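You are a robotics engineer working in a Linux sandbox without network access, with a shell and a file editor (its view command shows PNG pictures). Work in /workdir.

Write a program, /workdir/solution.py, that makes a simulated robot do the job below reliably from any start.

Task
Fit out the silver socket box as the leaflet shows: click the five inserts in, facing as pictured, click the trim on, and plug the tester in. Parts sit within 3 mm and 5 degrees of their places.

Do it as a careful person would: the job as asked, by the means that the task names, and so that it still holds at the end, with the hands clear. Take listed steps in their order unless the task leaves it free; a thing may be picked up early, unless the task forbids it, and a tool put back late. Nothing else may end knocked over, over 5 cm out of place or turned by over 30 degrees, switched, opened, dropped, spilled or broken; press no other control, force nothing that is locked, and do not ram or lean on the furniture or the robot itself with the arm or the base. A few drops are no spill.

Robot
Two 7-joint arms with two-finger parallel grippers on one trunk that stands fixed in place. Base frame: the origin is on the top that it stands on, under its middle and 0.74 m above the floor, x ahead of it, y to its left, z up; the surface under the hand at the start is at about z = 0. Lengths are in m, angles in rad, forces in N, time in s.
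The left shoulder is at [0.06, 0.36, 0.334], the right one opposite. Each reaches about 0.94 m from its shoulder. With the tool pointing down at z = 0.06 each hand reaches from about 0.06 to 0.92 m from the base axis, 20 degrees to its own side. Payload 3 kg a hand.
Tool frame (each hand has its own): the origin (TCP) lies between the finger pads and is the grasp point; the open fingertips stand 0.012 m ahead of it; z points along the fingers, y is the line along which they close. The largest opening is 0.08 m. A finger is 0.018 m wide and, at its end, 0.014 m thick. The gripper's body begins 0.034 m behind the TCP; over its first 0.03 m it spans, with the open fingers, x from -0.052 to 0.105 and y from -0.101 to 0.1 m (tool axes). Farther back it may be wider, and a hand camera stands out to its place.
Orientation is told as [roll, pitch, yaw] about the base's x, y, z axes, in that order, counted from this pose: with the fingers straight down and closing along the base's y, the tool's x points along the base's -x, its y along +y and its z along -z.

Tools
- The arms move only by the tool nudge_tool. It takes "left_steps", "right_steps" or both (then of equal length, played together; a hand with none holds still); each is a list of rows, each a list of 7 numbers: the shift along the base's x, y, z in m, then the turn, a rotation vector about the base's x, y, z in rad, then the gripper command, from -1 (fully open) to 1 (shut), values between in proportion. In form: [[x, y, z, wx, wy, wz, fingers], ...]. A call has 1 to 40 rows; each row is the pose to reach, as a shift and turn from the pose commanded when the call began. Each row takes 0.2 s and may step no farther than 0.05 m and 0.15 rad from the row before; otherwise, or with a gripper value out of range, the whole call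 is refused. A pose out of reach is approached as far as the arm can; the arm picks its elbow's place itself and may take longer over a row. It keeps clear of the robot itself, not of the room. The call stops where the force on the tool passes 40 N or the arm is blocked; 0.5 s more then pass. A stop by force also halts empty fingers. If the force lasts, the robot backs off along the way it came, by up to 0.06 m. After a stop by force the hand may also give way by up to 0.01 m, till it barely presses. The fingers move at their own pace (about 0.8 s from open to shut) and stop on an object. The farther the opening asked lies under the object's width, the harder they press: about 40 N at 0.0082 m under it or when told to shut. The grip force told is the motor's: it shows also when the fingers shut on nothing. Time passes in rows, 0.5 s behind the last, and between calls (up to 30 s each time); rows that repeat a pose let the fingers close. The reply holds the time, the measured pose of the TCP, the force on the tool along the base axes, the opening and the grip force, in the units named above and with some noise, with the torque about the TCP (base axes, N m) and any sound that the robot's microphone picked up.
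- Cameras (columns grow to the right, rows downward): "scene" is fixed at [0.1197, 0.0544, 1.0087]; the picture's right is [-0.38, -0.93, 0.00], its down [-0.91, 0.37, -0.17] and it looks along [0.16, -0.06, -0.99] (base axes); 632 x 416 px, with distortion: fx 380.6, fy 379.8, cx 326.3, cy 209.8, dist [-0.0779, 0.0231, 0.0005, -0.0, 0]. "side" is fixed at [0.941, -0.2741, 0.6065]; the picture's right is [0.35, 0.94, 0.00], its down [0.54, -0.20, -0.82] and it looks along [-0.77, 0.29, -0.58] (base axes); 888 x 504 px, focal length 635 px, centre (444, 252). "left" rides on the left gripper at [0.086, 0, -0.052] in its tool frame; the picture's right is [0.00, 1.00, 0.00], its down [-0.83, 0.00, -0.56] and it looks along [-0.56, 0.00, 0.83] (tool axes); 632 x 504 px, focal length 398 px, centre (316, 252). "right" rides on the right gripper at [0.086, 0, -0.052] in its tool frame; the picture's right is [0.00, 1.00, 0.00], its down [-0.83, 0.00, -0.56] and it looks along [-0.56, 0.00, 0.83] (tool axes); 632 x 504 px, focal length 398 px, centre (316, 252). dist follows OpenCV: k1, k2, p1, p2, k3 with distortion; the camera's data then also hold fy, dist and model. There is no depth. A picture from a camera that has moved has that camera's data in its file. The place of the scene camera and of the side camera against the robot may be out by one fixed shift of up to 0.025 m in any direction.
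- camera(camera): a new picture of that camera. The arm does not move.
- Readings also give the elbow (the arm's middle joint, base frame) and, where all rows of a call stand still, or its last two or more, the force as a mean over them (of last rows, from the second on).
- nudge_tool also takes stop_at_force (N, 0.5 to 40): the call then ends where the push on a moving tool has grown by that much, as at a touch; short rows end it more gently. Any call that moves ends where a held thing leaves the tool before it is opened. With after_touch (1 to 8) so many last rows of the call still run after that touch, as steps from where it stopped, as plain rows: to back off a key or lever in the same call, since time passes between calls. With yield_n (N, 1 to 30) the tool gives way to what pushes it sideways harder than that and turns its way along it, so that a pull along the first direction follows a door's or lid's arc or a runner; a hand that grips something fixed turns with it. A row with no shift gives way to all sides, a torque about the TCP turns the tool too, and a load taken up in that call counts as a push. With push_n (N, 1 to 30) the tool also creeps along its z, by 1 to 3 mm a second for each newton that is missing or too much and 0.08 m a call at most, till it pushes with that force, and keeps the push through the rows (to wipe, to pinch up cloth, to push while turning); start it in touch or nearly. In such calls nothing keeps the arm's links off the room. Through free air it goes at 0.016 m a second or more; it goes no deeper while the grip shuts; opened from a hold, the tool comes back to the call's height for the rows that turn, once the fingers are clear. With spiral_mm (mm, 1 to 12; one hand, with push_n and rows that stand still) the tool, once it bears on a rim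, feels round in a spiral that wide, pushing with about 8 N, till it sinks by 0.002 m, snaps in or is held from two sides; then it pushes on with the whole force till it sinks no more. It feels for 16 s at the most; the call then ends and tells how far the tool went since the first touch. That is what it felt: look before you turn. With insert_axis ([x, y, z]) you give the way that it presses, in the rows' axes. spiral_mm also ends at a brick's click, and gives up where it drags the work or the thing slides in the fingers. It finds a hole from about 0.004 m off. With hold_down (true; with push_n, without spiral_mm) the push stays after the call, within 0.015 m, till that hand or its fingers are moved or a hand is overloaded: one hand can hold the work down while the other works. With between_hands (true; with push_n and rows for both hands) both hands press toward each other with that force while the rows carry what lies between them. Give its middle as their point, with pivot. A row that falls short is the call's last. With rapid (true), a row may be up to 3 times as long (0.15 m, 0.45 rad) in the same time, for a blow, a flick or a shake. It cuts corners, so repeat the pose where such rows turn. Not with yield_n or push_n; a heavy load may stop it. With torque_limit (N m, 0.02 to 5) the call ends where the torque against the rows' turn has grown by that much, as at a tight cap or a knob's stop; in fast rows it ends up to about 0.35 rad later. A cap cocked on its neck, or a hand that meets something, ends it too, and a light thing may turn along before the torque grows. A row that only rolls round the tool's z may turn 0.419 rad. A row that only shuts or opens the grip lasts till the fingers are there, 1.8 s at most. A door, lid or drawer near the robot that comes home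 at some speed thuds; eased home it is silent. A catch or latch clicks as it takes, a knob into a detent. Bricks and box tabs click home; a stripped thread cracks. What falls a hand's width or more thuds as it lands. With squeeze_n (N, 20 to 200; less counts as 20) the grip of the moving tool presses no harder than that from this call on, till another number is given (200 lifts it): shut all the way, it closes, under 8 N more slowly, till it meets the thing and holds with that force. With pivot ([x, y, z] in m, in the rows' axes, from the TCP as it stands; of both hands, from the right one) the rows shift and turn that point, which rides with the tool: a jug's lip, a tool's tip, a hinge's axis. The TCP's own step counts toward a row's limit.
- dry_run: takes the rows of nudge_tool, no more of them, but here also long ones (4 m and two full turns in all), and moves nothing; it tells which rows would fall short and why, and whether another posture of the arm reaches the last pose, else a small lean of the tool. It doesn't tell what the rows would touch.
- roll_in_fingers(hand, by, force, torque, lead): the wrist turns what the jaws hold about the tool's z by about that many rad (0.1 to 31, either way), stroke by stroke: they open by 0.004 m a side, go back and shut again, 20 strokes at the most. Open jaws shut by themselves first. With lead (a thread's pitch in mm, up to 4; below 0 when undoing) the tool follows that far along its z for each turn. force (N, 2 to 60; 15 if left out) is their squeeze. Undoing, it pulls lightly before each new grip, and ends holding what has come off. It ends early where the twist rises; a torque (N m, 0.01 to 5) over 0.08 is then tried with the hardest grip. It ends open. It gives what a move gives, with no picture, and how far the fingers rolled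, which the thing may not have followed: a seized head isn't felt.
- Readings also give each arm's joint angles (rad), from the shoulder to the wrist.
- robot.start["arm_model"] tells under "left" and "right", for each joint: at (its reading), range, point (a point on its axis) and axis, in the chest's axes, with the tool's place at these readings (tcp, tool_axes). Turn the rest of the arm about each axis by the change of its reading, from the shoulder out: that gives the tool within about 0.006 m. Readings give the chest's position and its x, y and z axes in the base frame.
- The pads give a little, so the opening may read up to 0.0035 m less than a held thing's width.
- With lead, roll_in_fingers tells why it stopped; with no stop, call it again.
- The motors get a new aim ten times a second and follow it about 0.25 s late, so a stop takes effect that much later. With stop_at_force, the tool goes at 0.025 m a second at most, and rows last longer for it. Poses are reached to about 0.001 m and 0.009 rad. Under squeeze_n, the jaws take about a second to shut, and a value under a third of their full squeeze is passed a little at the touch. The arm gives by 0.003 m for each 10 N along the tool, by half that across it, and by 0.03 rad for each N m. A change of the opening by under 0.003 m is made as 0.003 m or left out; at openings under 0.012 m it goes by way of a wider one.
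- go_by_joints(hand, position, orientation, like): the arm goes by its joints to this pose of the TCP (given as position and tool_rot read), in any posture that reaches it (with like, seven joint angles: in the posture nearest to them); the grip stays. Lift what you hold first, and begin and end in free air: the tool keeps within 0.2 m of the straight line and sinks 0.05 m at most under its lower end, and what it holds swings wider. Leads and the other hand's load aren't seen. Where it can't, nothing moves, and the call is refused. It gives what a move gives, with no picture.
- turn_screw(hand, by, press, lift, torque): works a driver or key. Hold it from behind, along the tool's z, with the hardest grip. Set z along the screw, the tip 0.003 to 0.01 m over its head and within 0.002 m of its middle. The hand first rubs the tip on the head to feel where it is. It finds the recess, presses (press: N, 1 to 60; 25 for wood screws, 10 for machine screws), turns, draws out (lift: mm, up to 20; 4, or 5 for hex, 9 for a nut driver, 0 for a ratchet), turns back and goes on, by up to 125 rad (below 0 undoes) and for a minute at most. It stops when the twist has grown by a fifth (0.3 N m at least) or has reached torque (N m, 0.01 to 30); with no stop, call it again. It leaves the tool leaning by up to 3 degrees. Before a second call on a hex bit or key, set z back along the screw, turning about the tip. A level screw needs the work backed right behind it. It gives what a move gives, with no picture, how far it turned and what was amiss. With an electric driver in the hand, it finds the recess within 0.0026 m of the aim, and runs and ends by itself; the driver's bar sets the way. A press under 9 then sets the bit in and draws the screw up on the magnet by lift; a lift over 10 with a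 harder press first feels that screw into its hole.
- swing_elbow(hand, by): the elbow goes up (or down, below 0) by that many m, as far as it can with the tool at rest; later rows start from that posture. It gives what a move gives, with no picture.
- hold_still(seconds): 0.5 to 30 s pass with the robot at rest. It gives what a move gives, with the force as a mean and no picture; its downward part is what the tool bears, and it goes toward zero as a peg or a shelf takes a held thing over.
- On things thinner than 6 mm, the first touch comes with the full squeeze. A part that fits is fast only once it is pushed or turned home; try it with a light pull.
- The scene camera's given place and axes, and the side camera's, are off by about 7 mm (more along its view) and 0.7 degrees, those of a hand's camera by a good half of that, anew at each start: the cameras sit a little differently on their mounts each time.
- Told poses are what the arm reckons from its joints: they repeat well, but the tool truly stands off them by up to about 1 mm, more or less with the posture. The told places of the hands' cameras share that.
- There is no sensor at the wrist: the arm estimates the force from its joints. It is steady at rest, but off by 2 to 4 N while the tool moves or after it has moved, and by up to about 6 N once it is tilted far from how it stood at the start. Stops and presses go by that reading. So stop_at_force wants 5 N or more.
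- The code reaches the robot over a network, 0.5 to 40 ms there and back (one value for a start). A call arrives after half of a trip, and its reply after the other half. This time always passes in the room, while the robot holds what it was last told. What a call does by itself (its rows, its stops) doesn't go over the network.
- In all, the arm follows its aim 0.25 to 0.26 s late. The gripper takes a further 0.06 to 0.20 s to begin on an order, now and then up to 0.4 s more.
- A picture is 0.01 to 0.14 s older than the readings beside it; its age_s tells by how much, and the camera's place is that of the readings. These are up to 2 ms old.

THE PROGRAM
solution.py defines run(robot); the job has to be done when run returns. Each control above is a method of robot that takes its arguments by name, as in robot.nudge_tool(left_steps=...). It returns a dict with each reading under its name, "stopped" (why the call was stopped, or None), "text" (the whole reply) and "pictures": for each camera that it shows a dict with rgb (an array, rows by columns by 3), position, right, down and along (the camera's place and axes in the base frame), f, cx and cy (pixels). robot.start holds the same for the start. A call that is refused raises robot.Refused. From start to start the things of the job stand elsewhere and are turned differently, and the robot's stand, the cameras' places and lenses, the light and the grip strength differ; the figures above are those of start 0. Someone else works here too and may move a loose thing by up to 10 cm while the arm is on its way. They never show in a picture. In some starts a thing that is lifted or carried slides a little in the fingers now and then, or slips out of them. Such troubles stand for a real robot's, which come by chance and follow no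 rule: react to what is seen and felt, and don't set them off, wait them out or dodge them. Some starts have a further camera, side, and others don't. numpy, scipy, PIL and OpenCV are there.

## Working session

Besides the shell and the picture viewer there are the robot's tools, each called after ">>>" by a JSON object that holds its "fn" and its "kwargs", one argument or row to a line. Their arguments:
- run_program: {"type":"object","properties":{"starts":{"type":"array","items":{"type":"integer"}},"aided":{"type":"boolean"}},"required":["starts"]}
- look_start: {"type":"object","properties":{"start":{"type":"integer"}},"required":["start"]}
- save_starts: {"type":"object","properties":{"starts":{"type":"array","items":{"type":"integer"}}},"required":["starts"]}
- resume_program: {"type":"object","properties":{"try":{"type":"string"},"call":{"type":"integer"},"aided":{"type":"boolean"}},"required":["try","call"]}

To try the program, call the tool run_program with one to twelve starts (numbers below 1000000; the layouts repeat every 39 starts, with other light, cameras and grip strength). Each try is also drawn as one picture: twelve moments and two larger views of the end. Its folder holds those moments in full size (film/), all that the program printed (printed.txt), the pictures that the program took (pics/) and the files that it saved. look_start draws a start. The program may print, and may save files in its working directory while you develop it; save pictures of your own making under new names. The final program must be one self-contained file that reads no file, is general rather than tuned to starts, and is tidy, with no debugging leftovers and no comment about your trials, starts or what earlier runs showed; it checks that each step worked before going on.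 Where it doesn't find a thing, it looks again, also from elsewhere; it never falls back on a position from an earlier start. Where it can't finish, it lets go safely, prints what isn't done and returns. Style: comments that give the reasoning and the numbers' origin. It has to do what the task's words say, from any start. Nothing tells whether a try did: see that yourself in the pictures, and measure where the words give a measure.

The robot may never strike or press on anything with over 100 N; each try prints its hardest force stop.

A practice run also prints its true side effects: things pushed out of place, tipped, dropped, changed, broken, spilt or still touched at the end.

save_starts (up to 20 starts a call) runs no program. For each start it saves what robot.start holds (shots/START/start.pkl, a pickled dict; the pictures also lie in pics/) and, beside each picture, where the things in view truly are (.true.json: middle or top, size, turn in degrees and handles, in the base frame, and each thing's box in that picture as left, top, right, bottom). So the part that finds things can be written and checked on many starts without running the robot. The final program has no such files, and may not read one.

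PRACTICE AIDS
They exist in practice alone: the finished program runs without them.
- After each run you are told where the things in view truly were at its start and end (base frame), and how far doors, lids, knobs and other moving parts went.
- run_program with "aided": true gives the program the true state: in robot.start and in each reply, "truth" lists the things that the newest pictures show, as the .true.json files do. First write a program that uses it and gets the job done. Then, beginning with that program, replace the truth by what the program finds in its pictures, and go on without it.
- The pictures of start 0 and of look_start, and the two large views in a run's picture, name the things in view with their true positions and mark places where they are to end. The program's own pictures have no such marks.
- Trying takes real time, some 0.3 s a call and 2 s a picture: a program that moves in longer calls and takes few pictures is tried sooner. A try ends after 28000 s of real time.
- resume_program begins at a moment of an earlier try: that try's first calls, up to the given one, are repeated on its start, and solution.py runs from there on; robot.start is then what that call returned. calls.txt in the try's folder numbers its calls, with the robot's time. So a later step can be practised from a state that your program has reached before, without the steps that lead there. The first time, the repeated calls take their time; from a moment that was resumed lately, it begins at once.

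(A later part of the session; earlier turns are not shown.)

View /workdir/v/a.png

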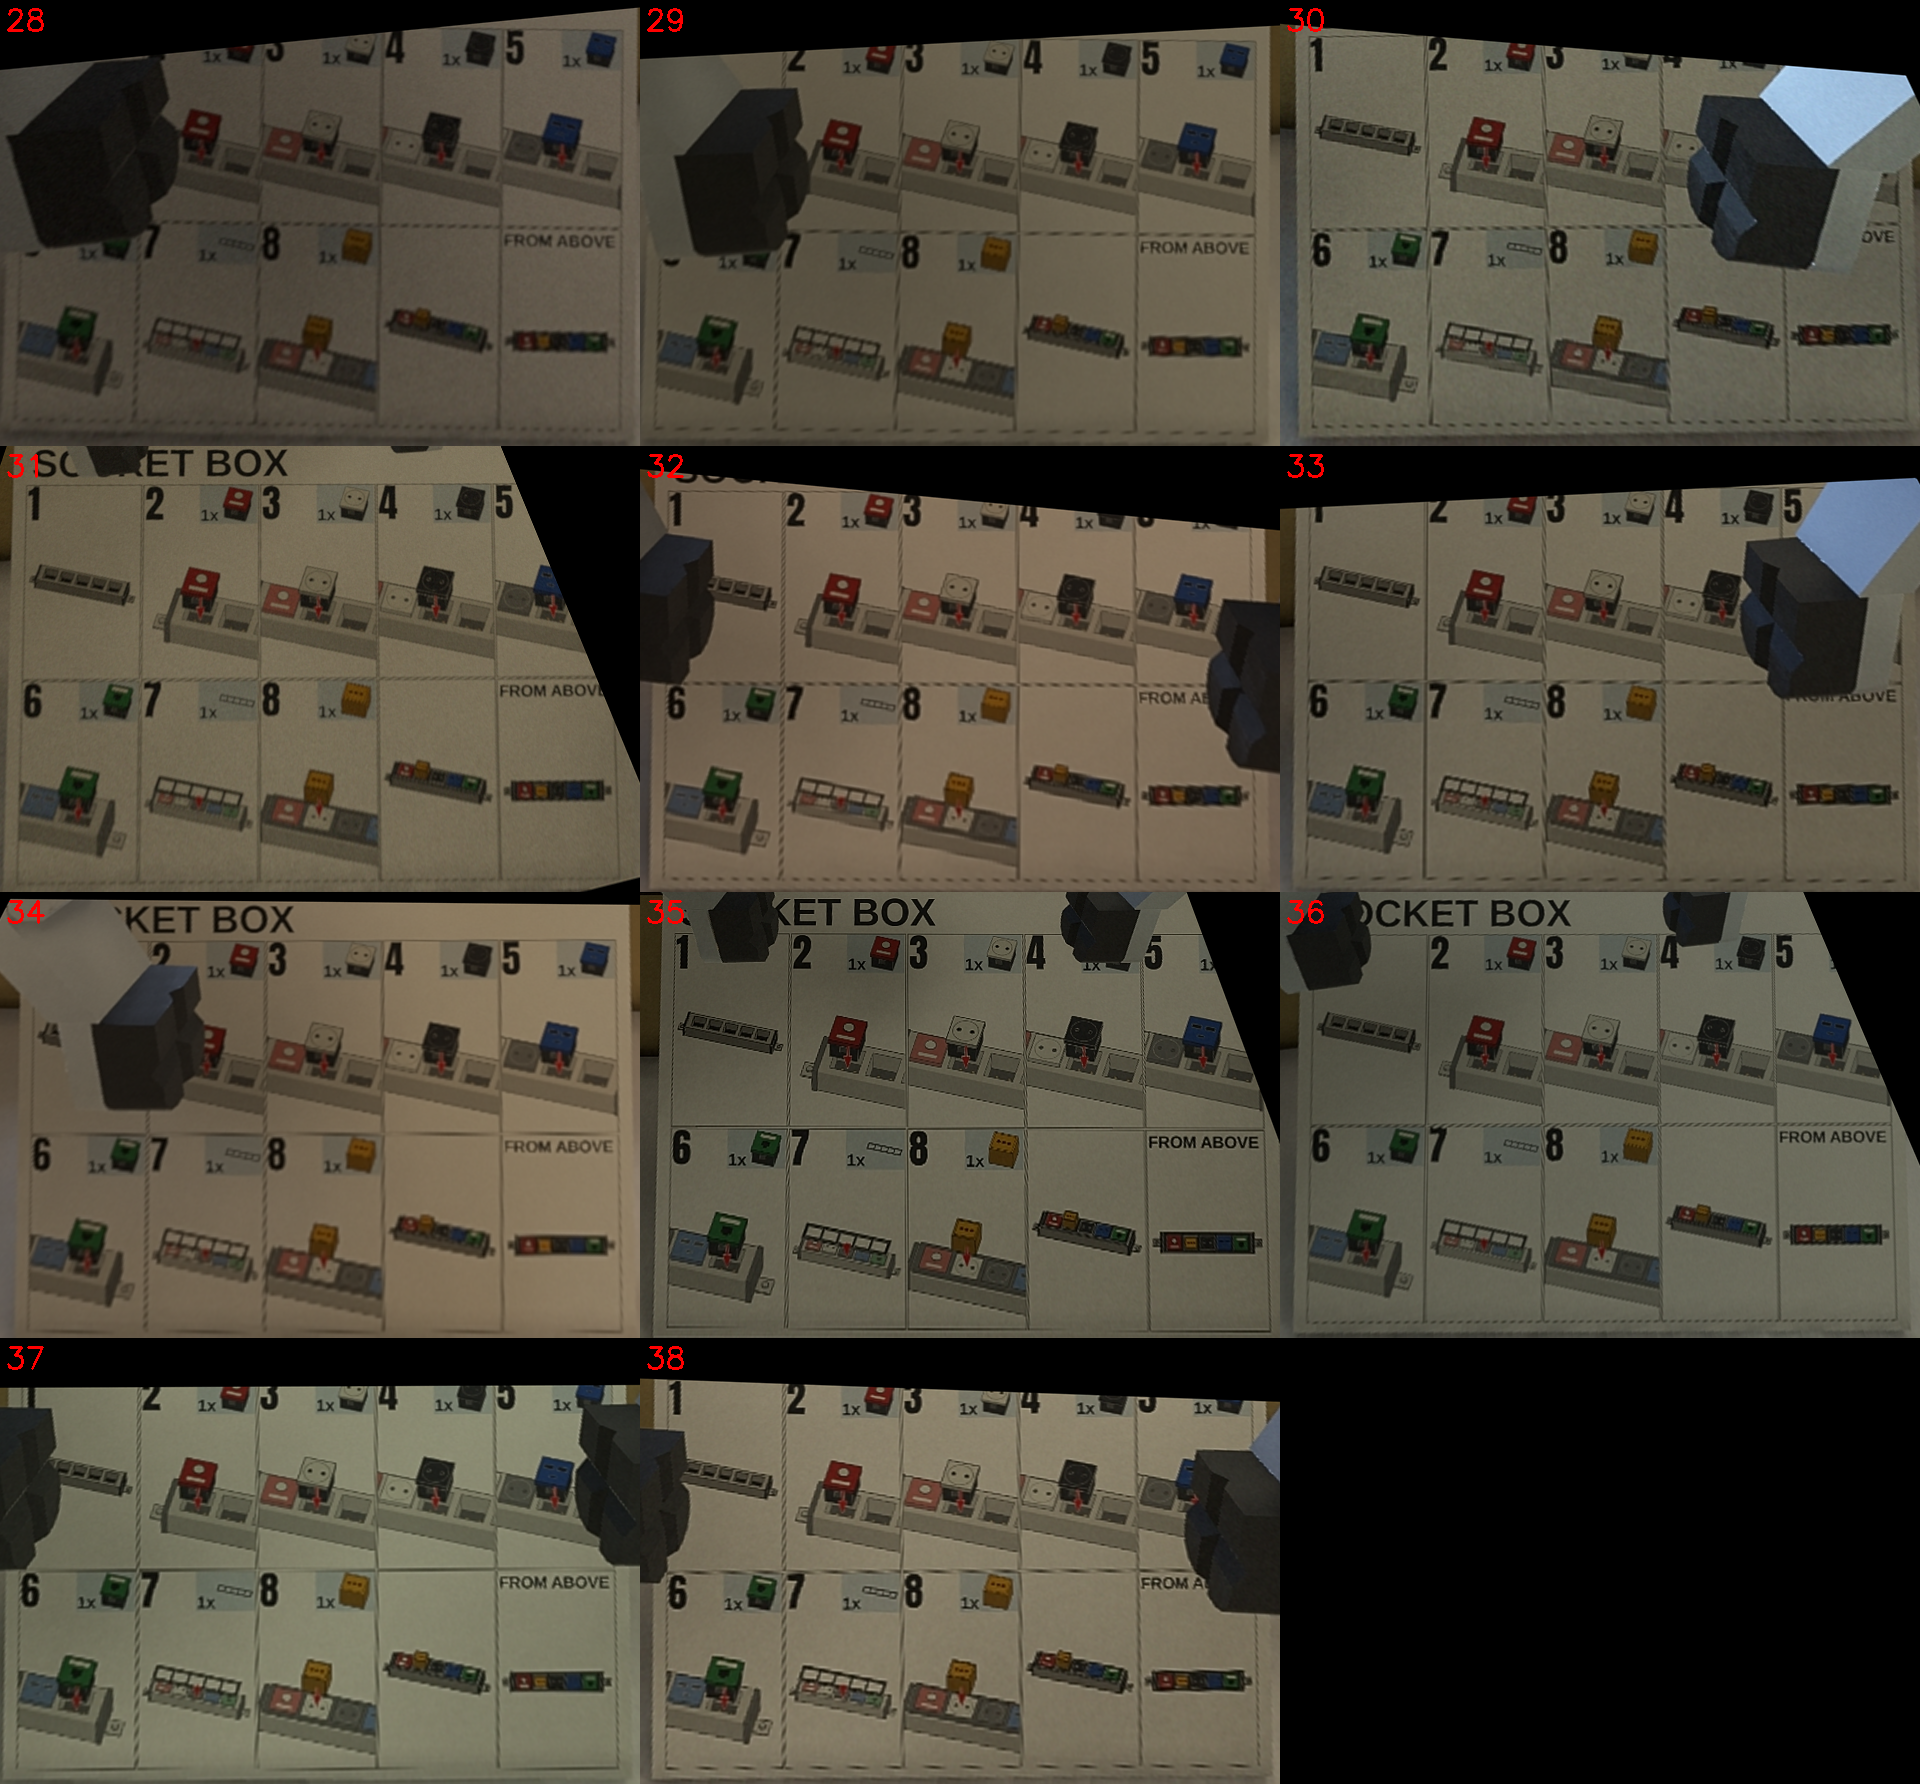

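View /workdir/runs/047_start33/film.png

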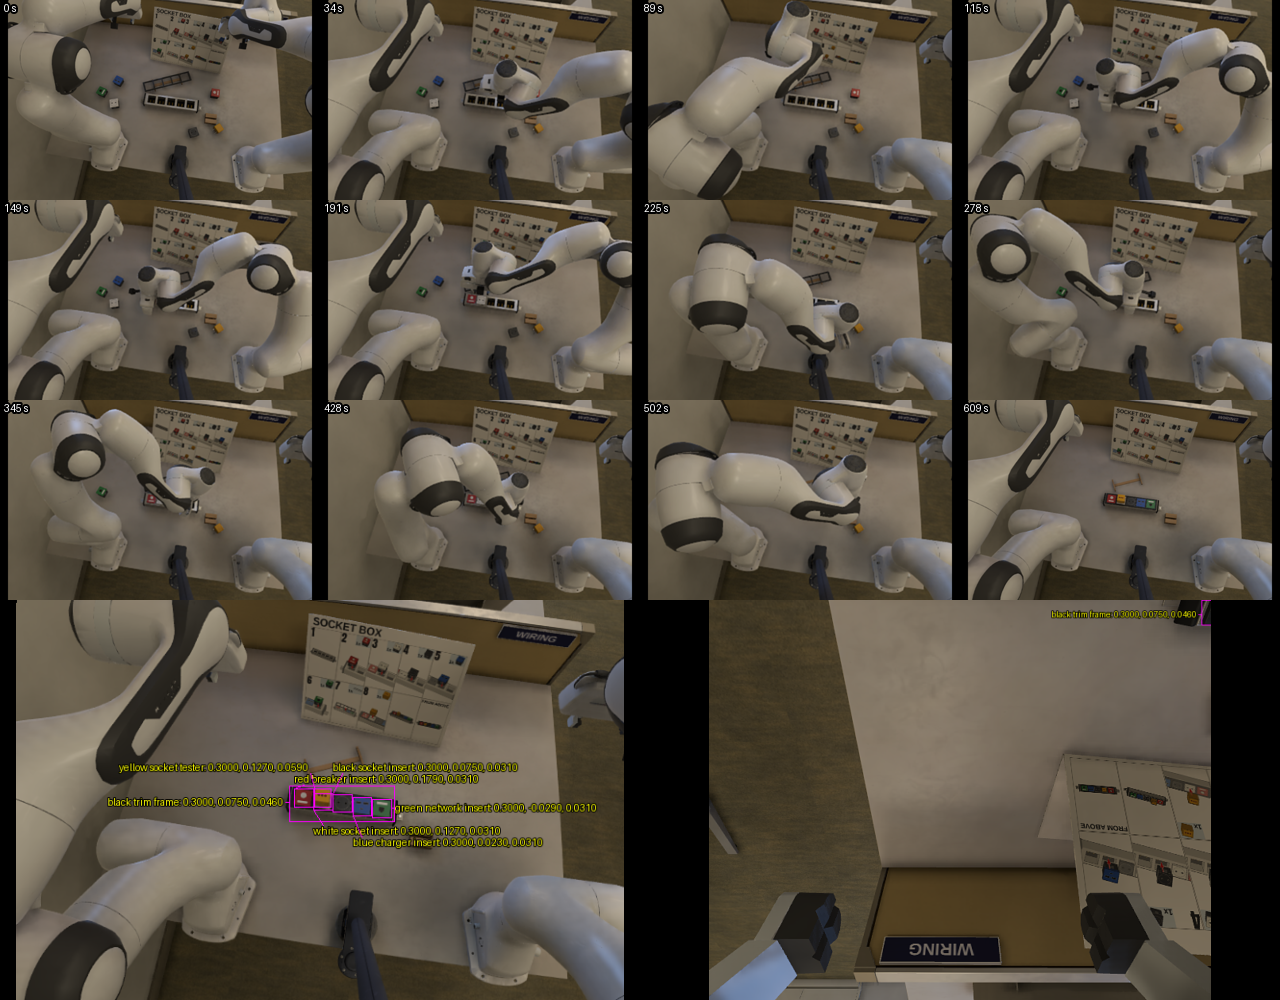

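```bash
cd /workdir && cmp solution.py runs/047_start28/solution.py && echo "solution.py is the tested file"; sed -n 60,66p runs/047_start28/calls.txt | cut -c1-260; for d in runs/047_* runs/046_*; do echo "$d first pushes: $(grep -c 'stop_at_force[^0-9]*\(31\|30\.99\)' $d/calls.txt) pulls: $(grep -c 'stop_at_force[^0-9]*7\b' $d/calls.txt) sounds: $(grep -c 'snap\|click' $d/calls.txt) slips: $(grep -c 'left the fingers' $d/printed.txt)"; done; cd dev && python - <<'E'
import glob,cv2,numpy as np
ims=[]
for s in range(28,39):
    im=cv2.imread(sorted(glob.glob(f'/workdir/runs/047_start{s}/film/*.png'))[-1]);im=cv2.resize(im,(632,416));cv2.putText(im,str(s),(5,30),0,1,(0,0,255),2);ims.append(im)
ims.append(ims[0]*0)
cv2.imwrite('../v/a.png',np.vstack([np.hstack(ims[k:k+3]) for k in range(0,12,3)]))
E
```

```text
solution.py is the tested file
60 157.7 s go_by_joints
61 159.3 s nudge_tool
62 159.3 s camera
63 162.7 s go_by_joints
64 162.7 s camera
65 164.3 s nudge_tool
66 166.4 s nudge_tool
runs/047_start28 first pushes: 0 pulls: 0 sounds: 0 slips: 0
runs/047_start29 first pushes: 0 pulls: 0 sounds: 0 slips: 0
runs/047_start30 first pushes: 0 pulls: 0 sounds: 0 slips: 0
runs/047_start31 first pushes: 0 pulls: 0 sounds: 0 slips: 0
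runs/047_start32 first pushes: 0 pulls: 0 sounds: 0 slips: 1
runs/047_start33 first pushes: 0 pulls: 0 sounds: 0 slips: 1
runs/047_start34 first pushes: 0 pulls: 0 sounds: 0 slips: 0
runs/047_start35 first pushes: 0 pulls: 0 sounds: 0 slips: 1
runs/047_start36 first pushes: 0 pulls: 0 sounds: 0 slips: 0
runs/047_start37 first pushes: 0 pulls: 0 sounds: 0 slips: 0
runs/047_start38 first pushes: 0 pulls: 0 sounds: 0 slips: 0
runs/046_start7800 first pushes: 0 pulls: 0 sounds: 0 slips: 0
runs/046_start7801 first pushes: 0 pulls: 0 sounds: 0 slips: 0
runs/046_start7802 first pushes: 0 pulls: 0 sounds: 0 slips: 0
runs/046_start7804 first pushes: 0 pulls: 0 sounds: 0 slips: 0
runs/046_start7805 first pushes: 0 pulls: 0 sounds: 0 slips: 0
runs/046_start7806 first pushes: 0 pulls: 0 sounds: 0 slips: 1
runs/046_start7808 first pushes: 0 pulls: 0 sounds: 0 slips: 3
runs/046_start7809 first pushes: 0 pulls: 0 sounds: 0 slips: 0
runs/046_start7810 first pushes: 0 pulls: 0 sounds: 0 slips: 2
runs/046_start7812 first pushes: 0 pulls: 0 sounds: 0 slips: 0
runs/046_start7813 first pushes: 0 pulls: 0 sounds: 0 slips: 1
runs/046_start7814 first pushes: 0 pulls: 0 sounds: 0 slips: 2
```

View /workdir/v/a.png

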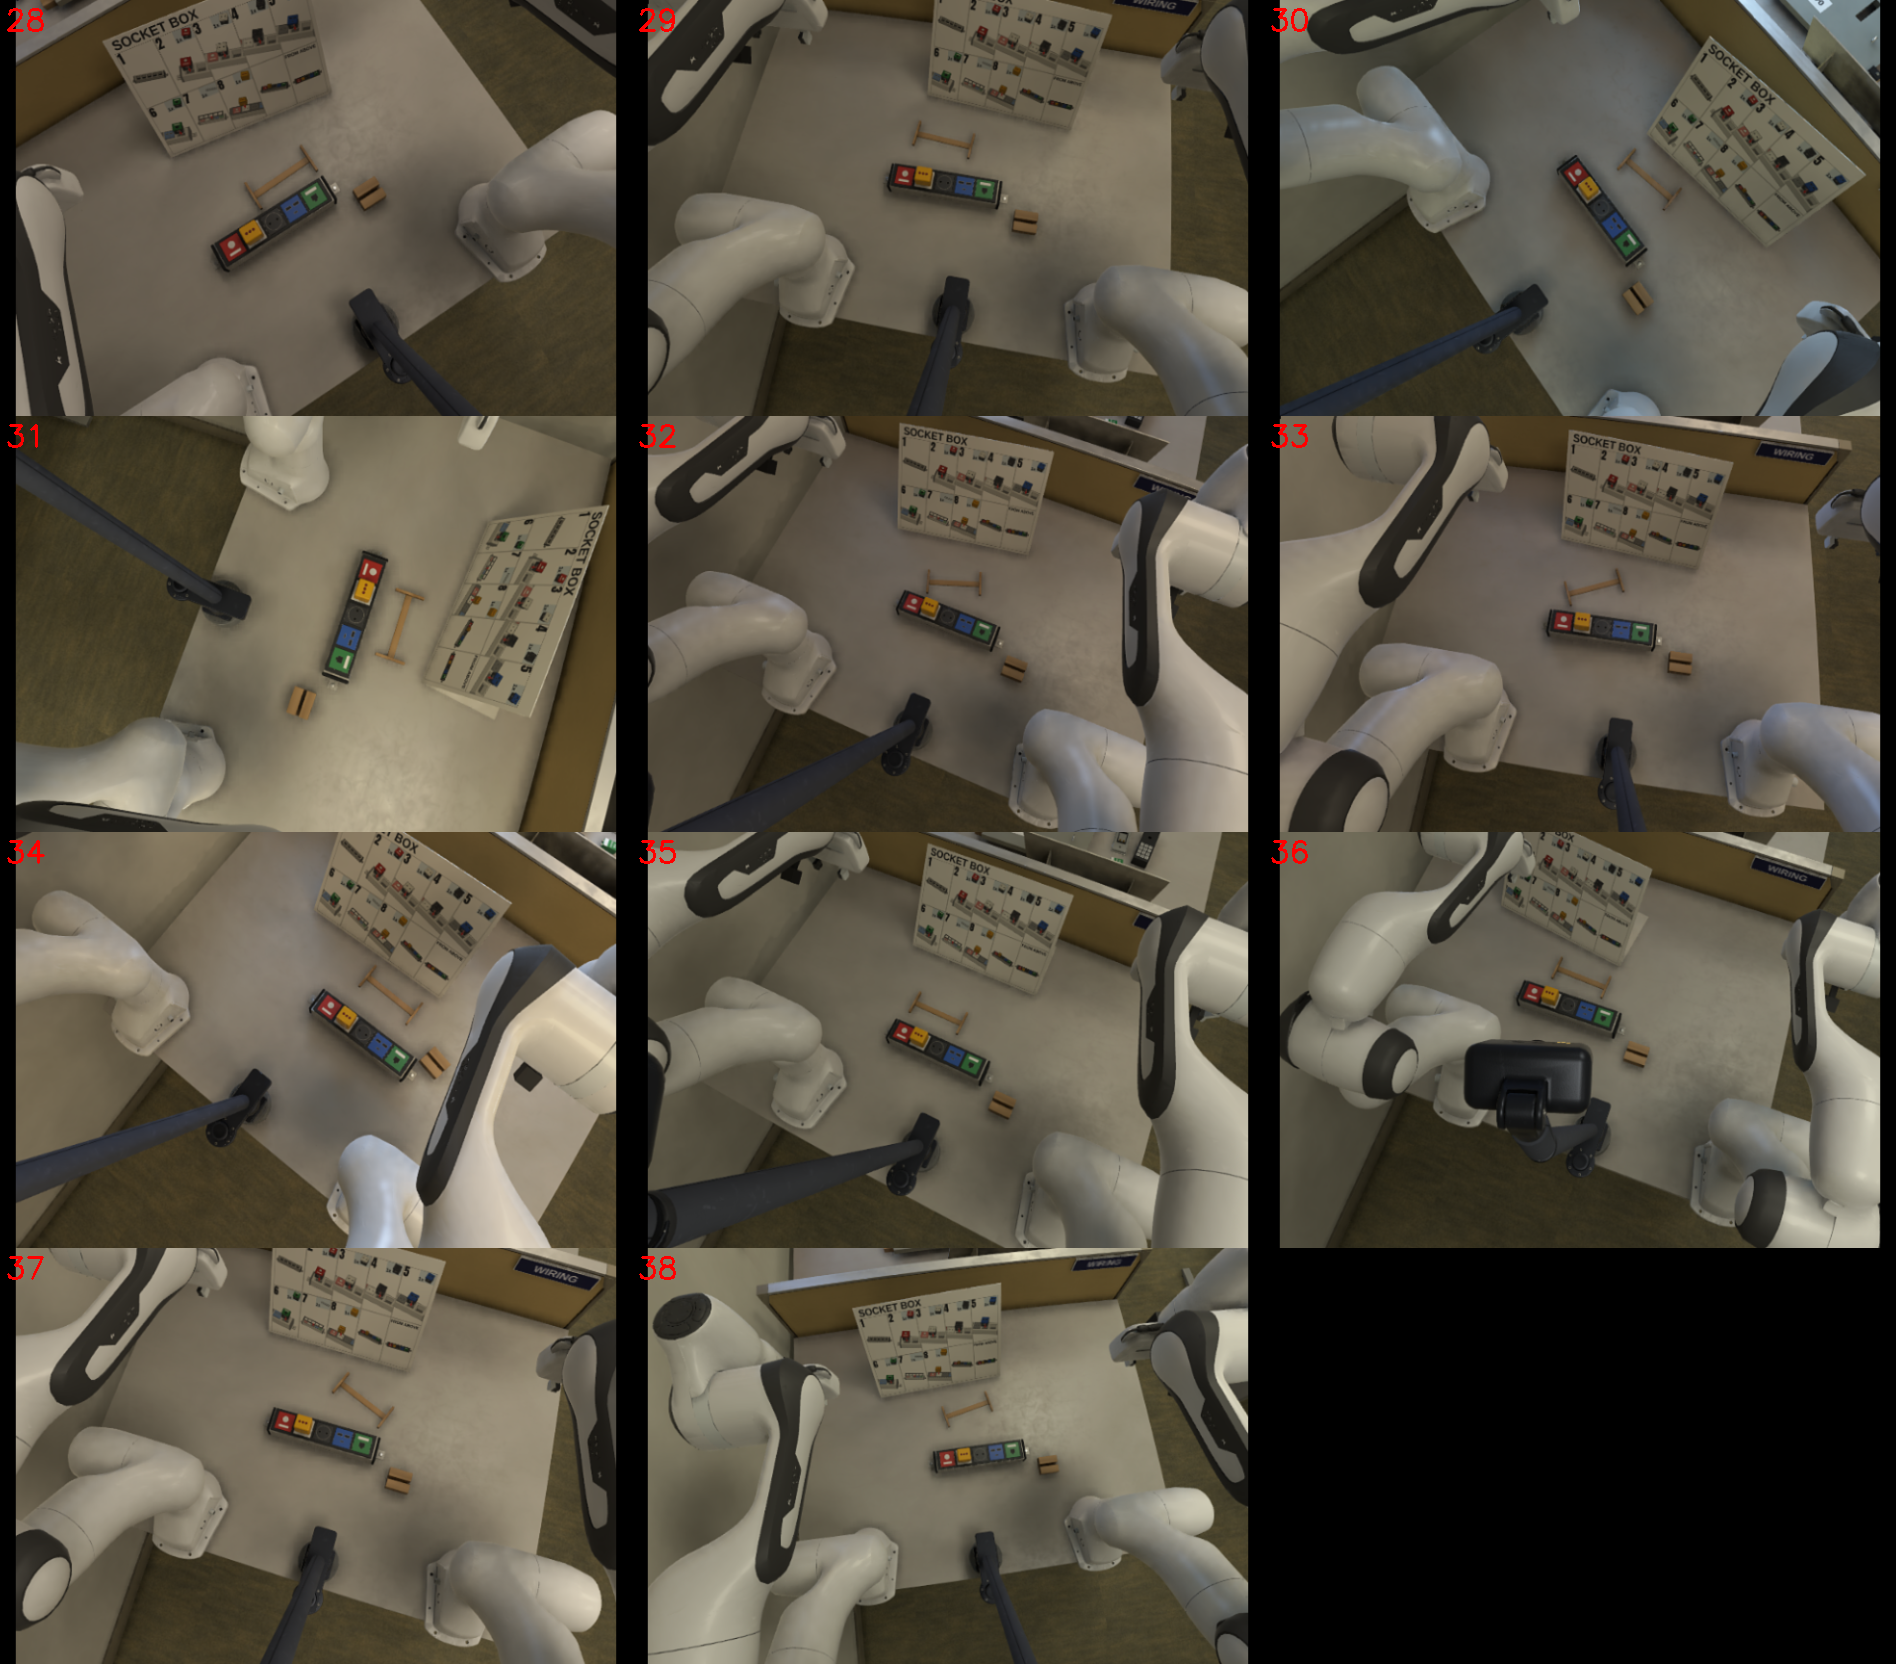

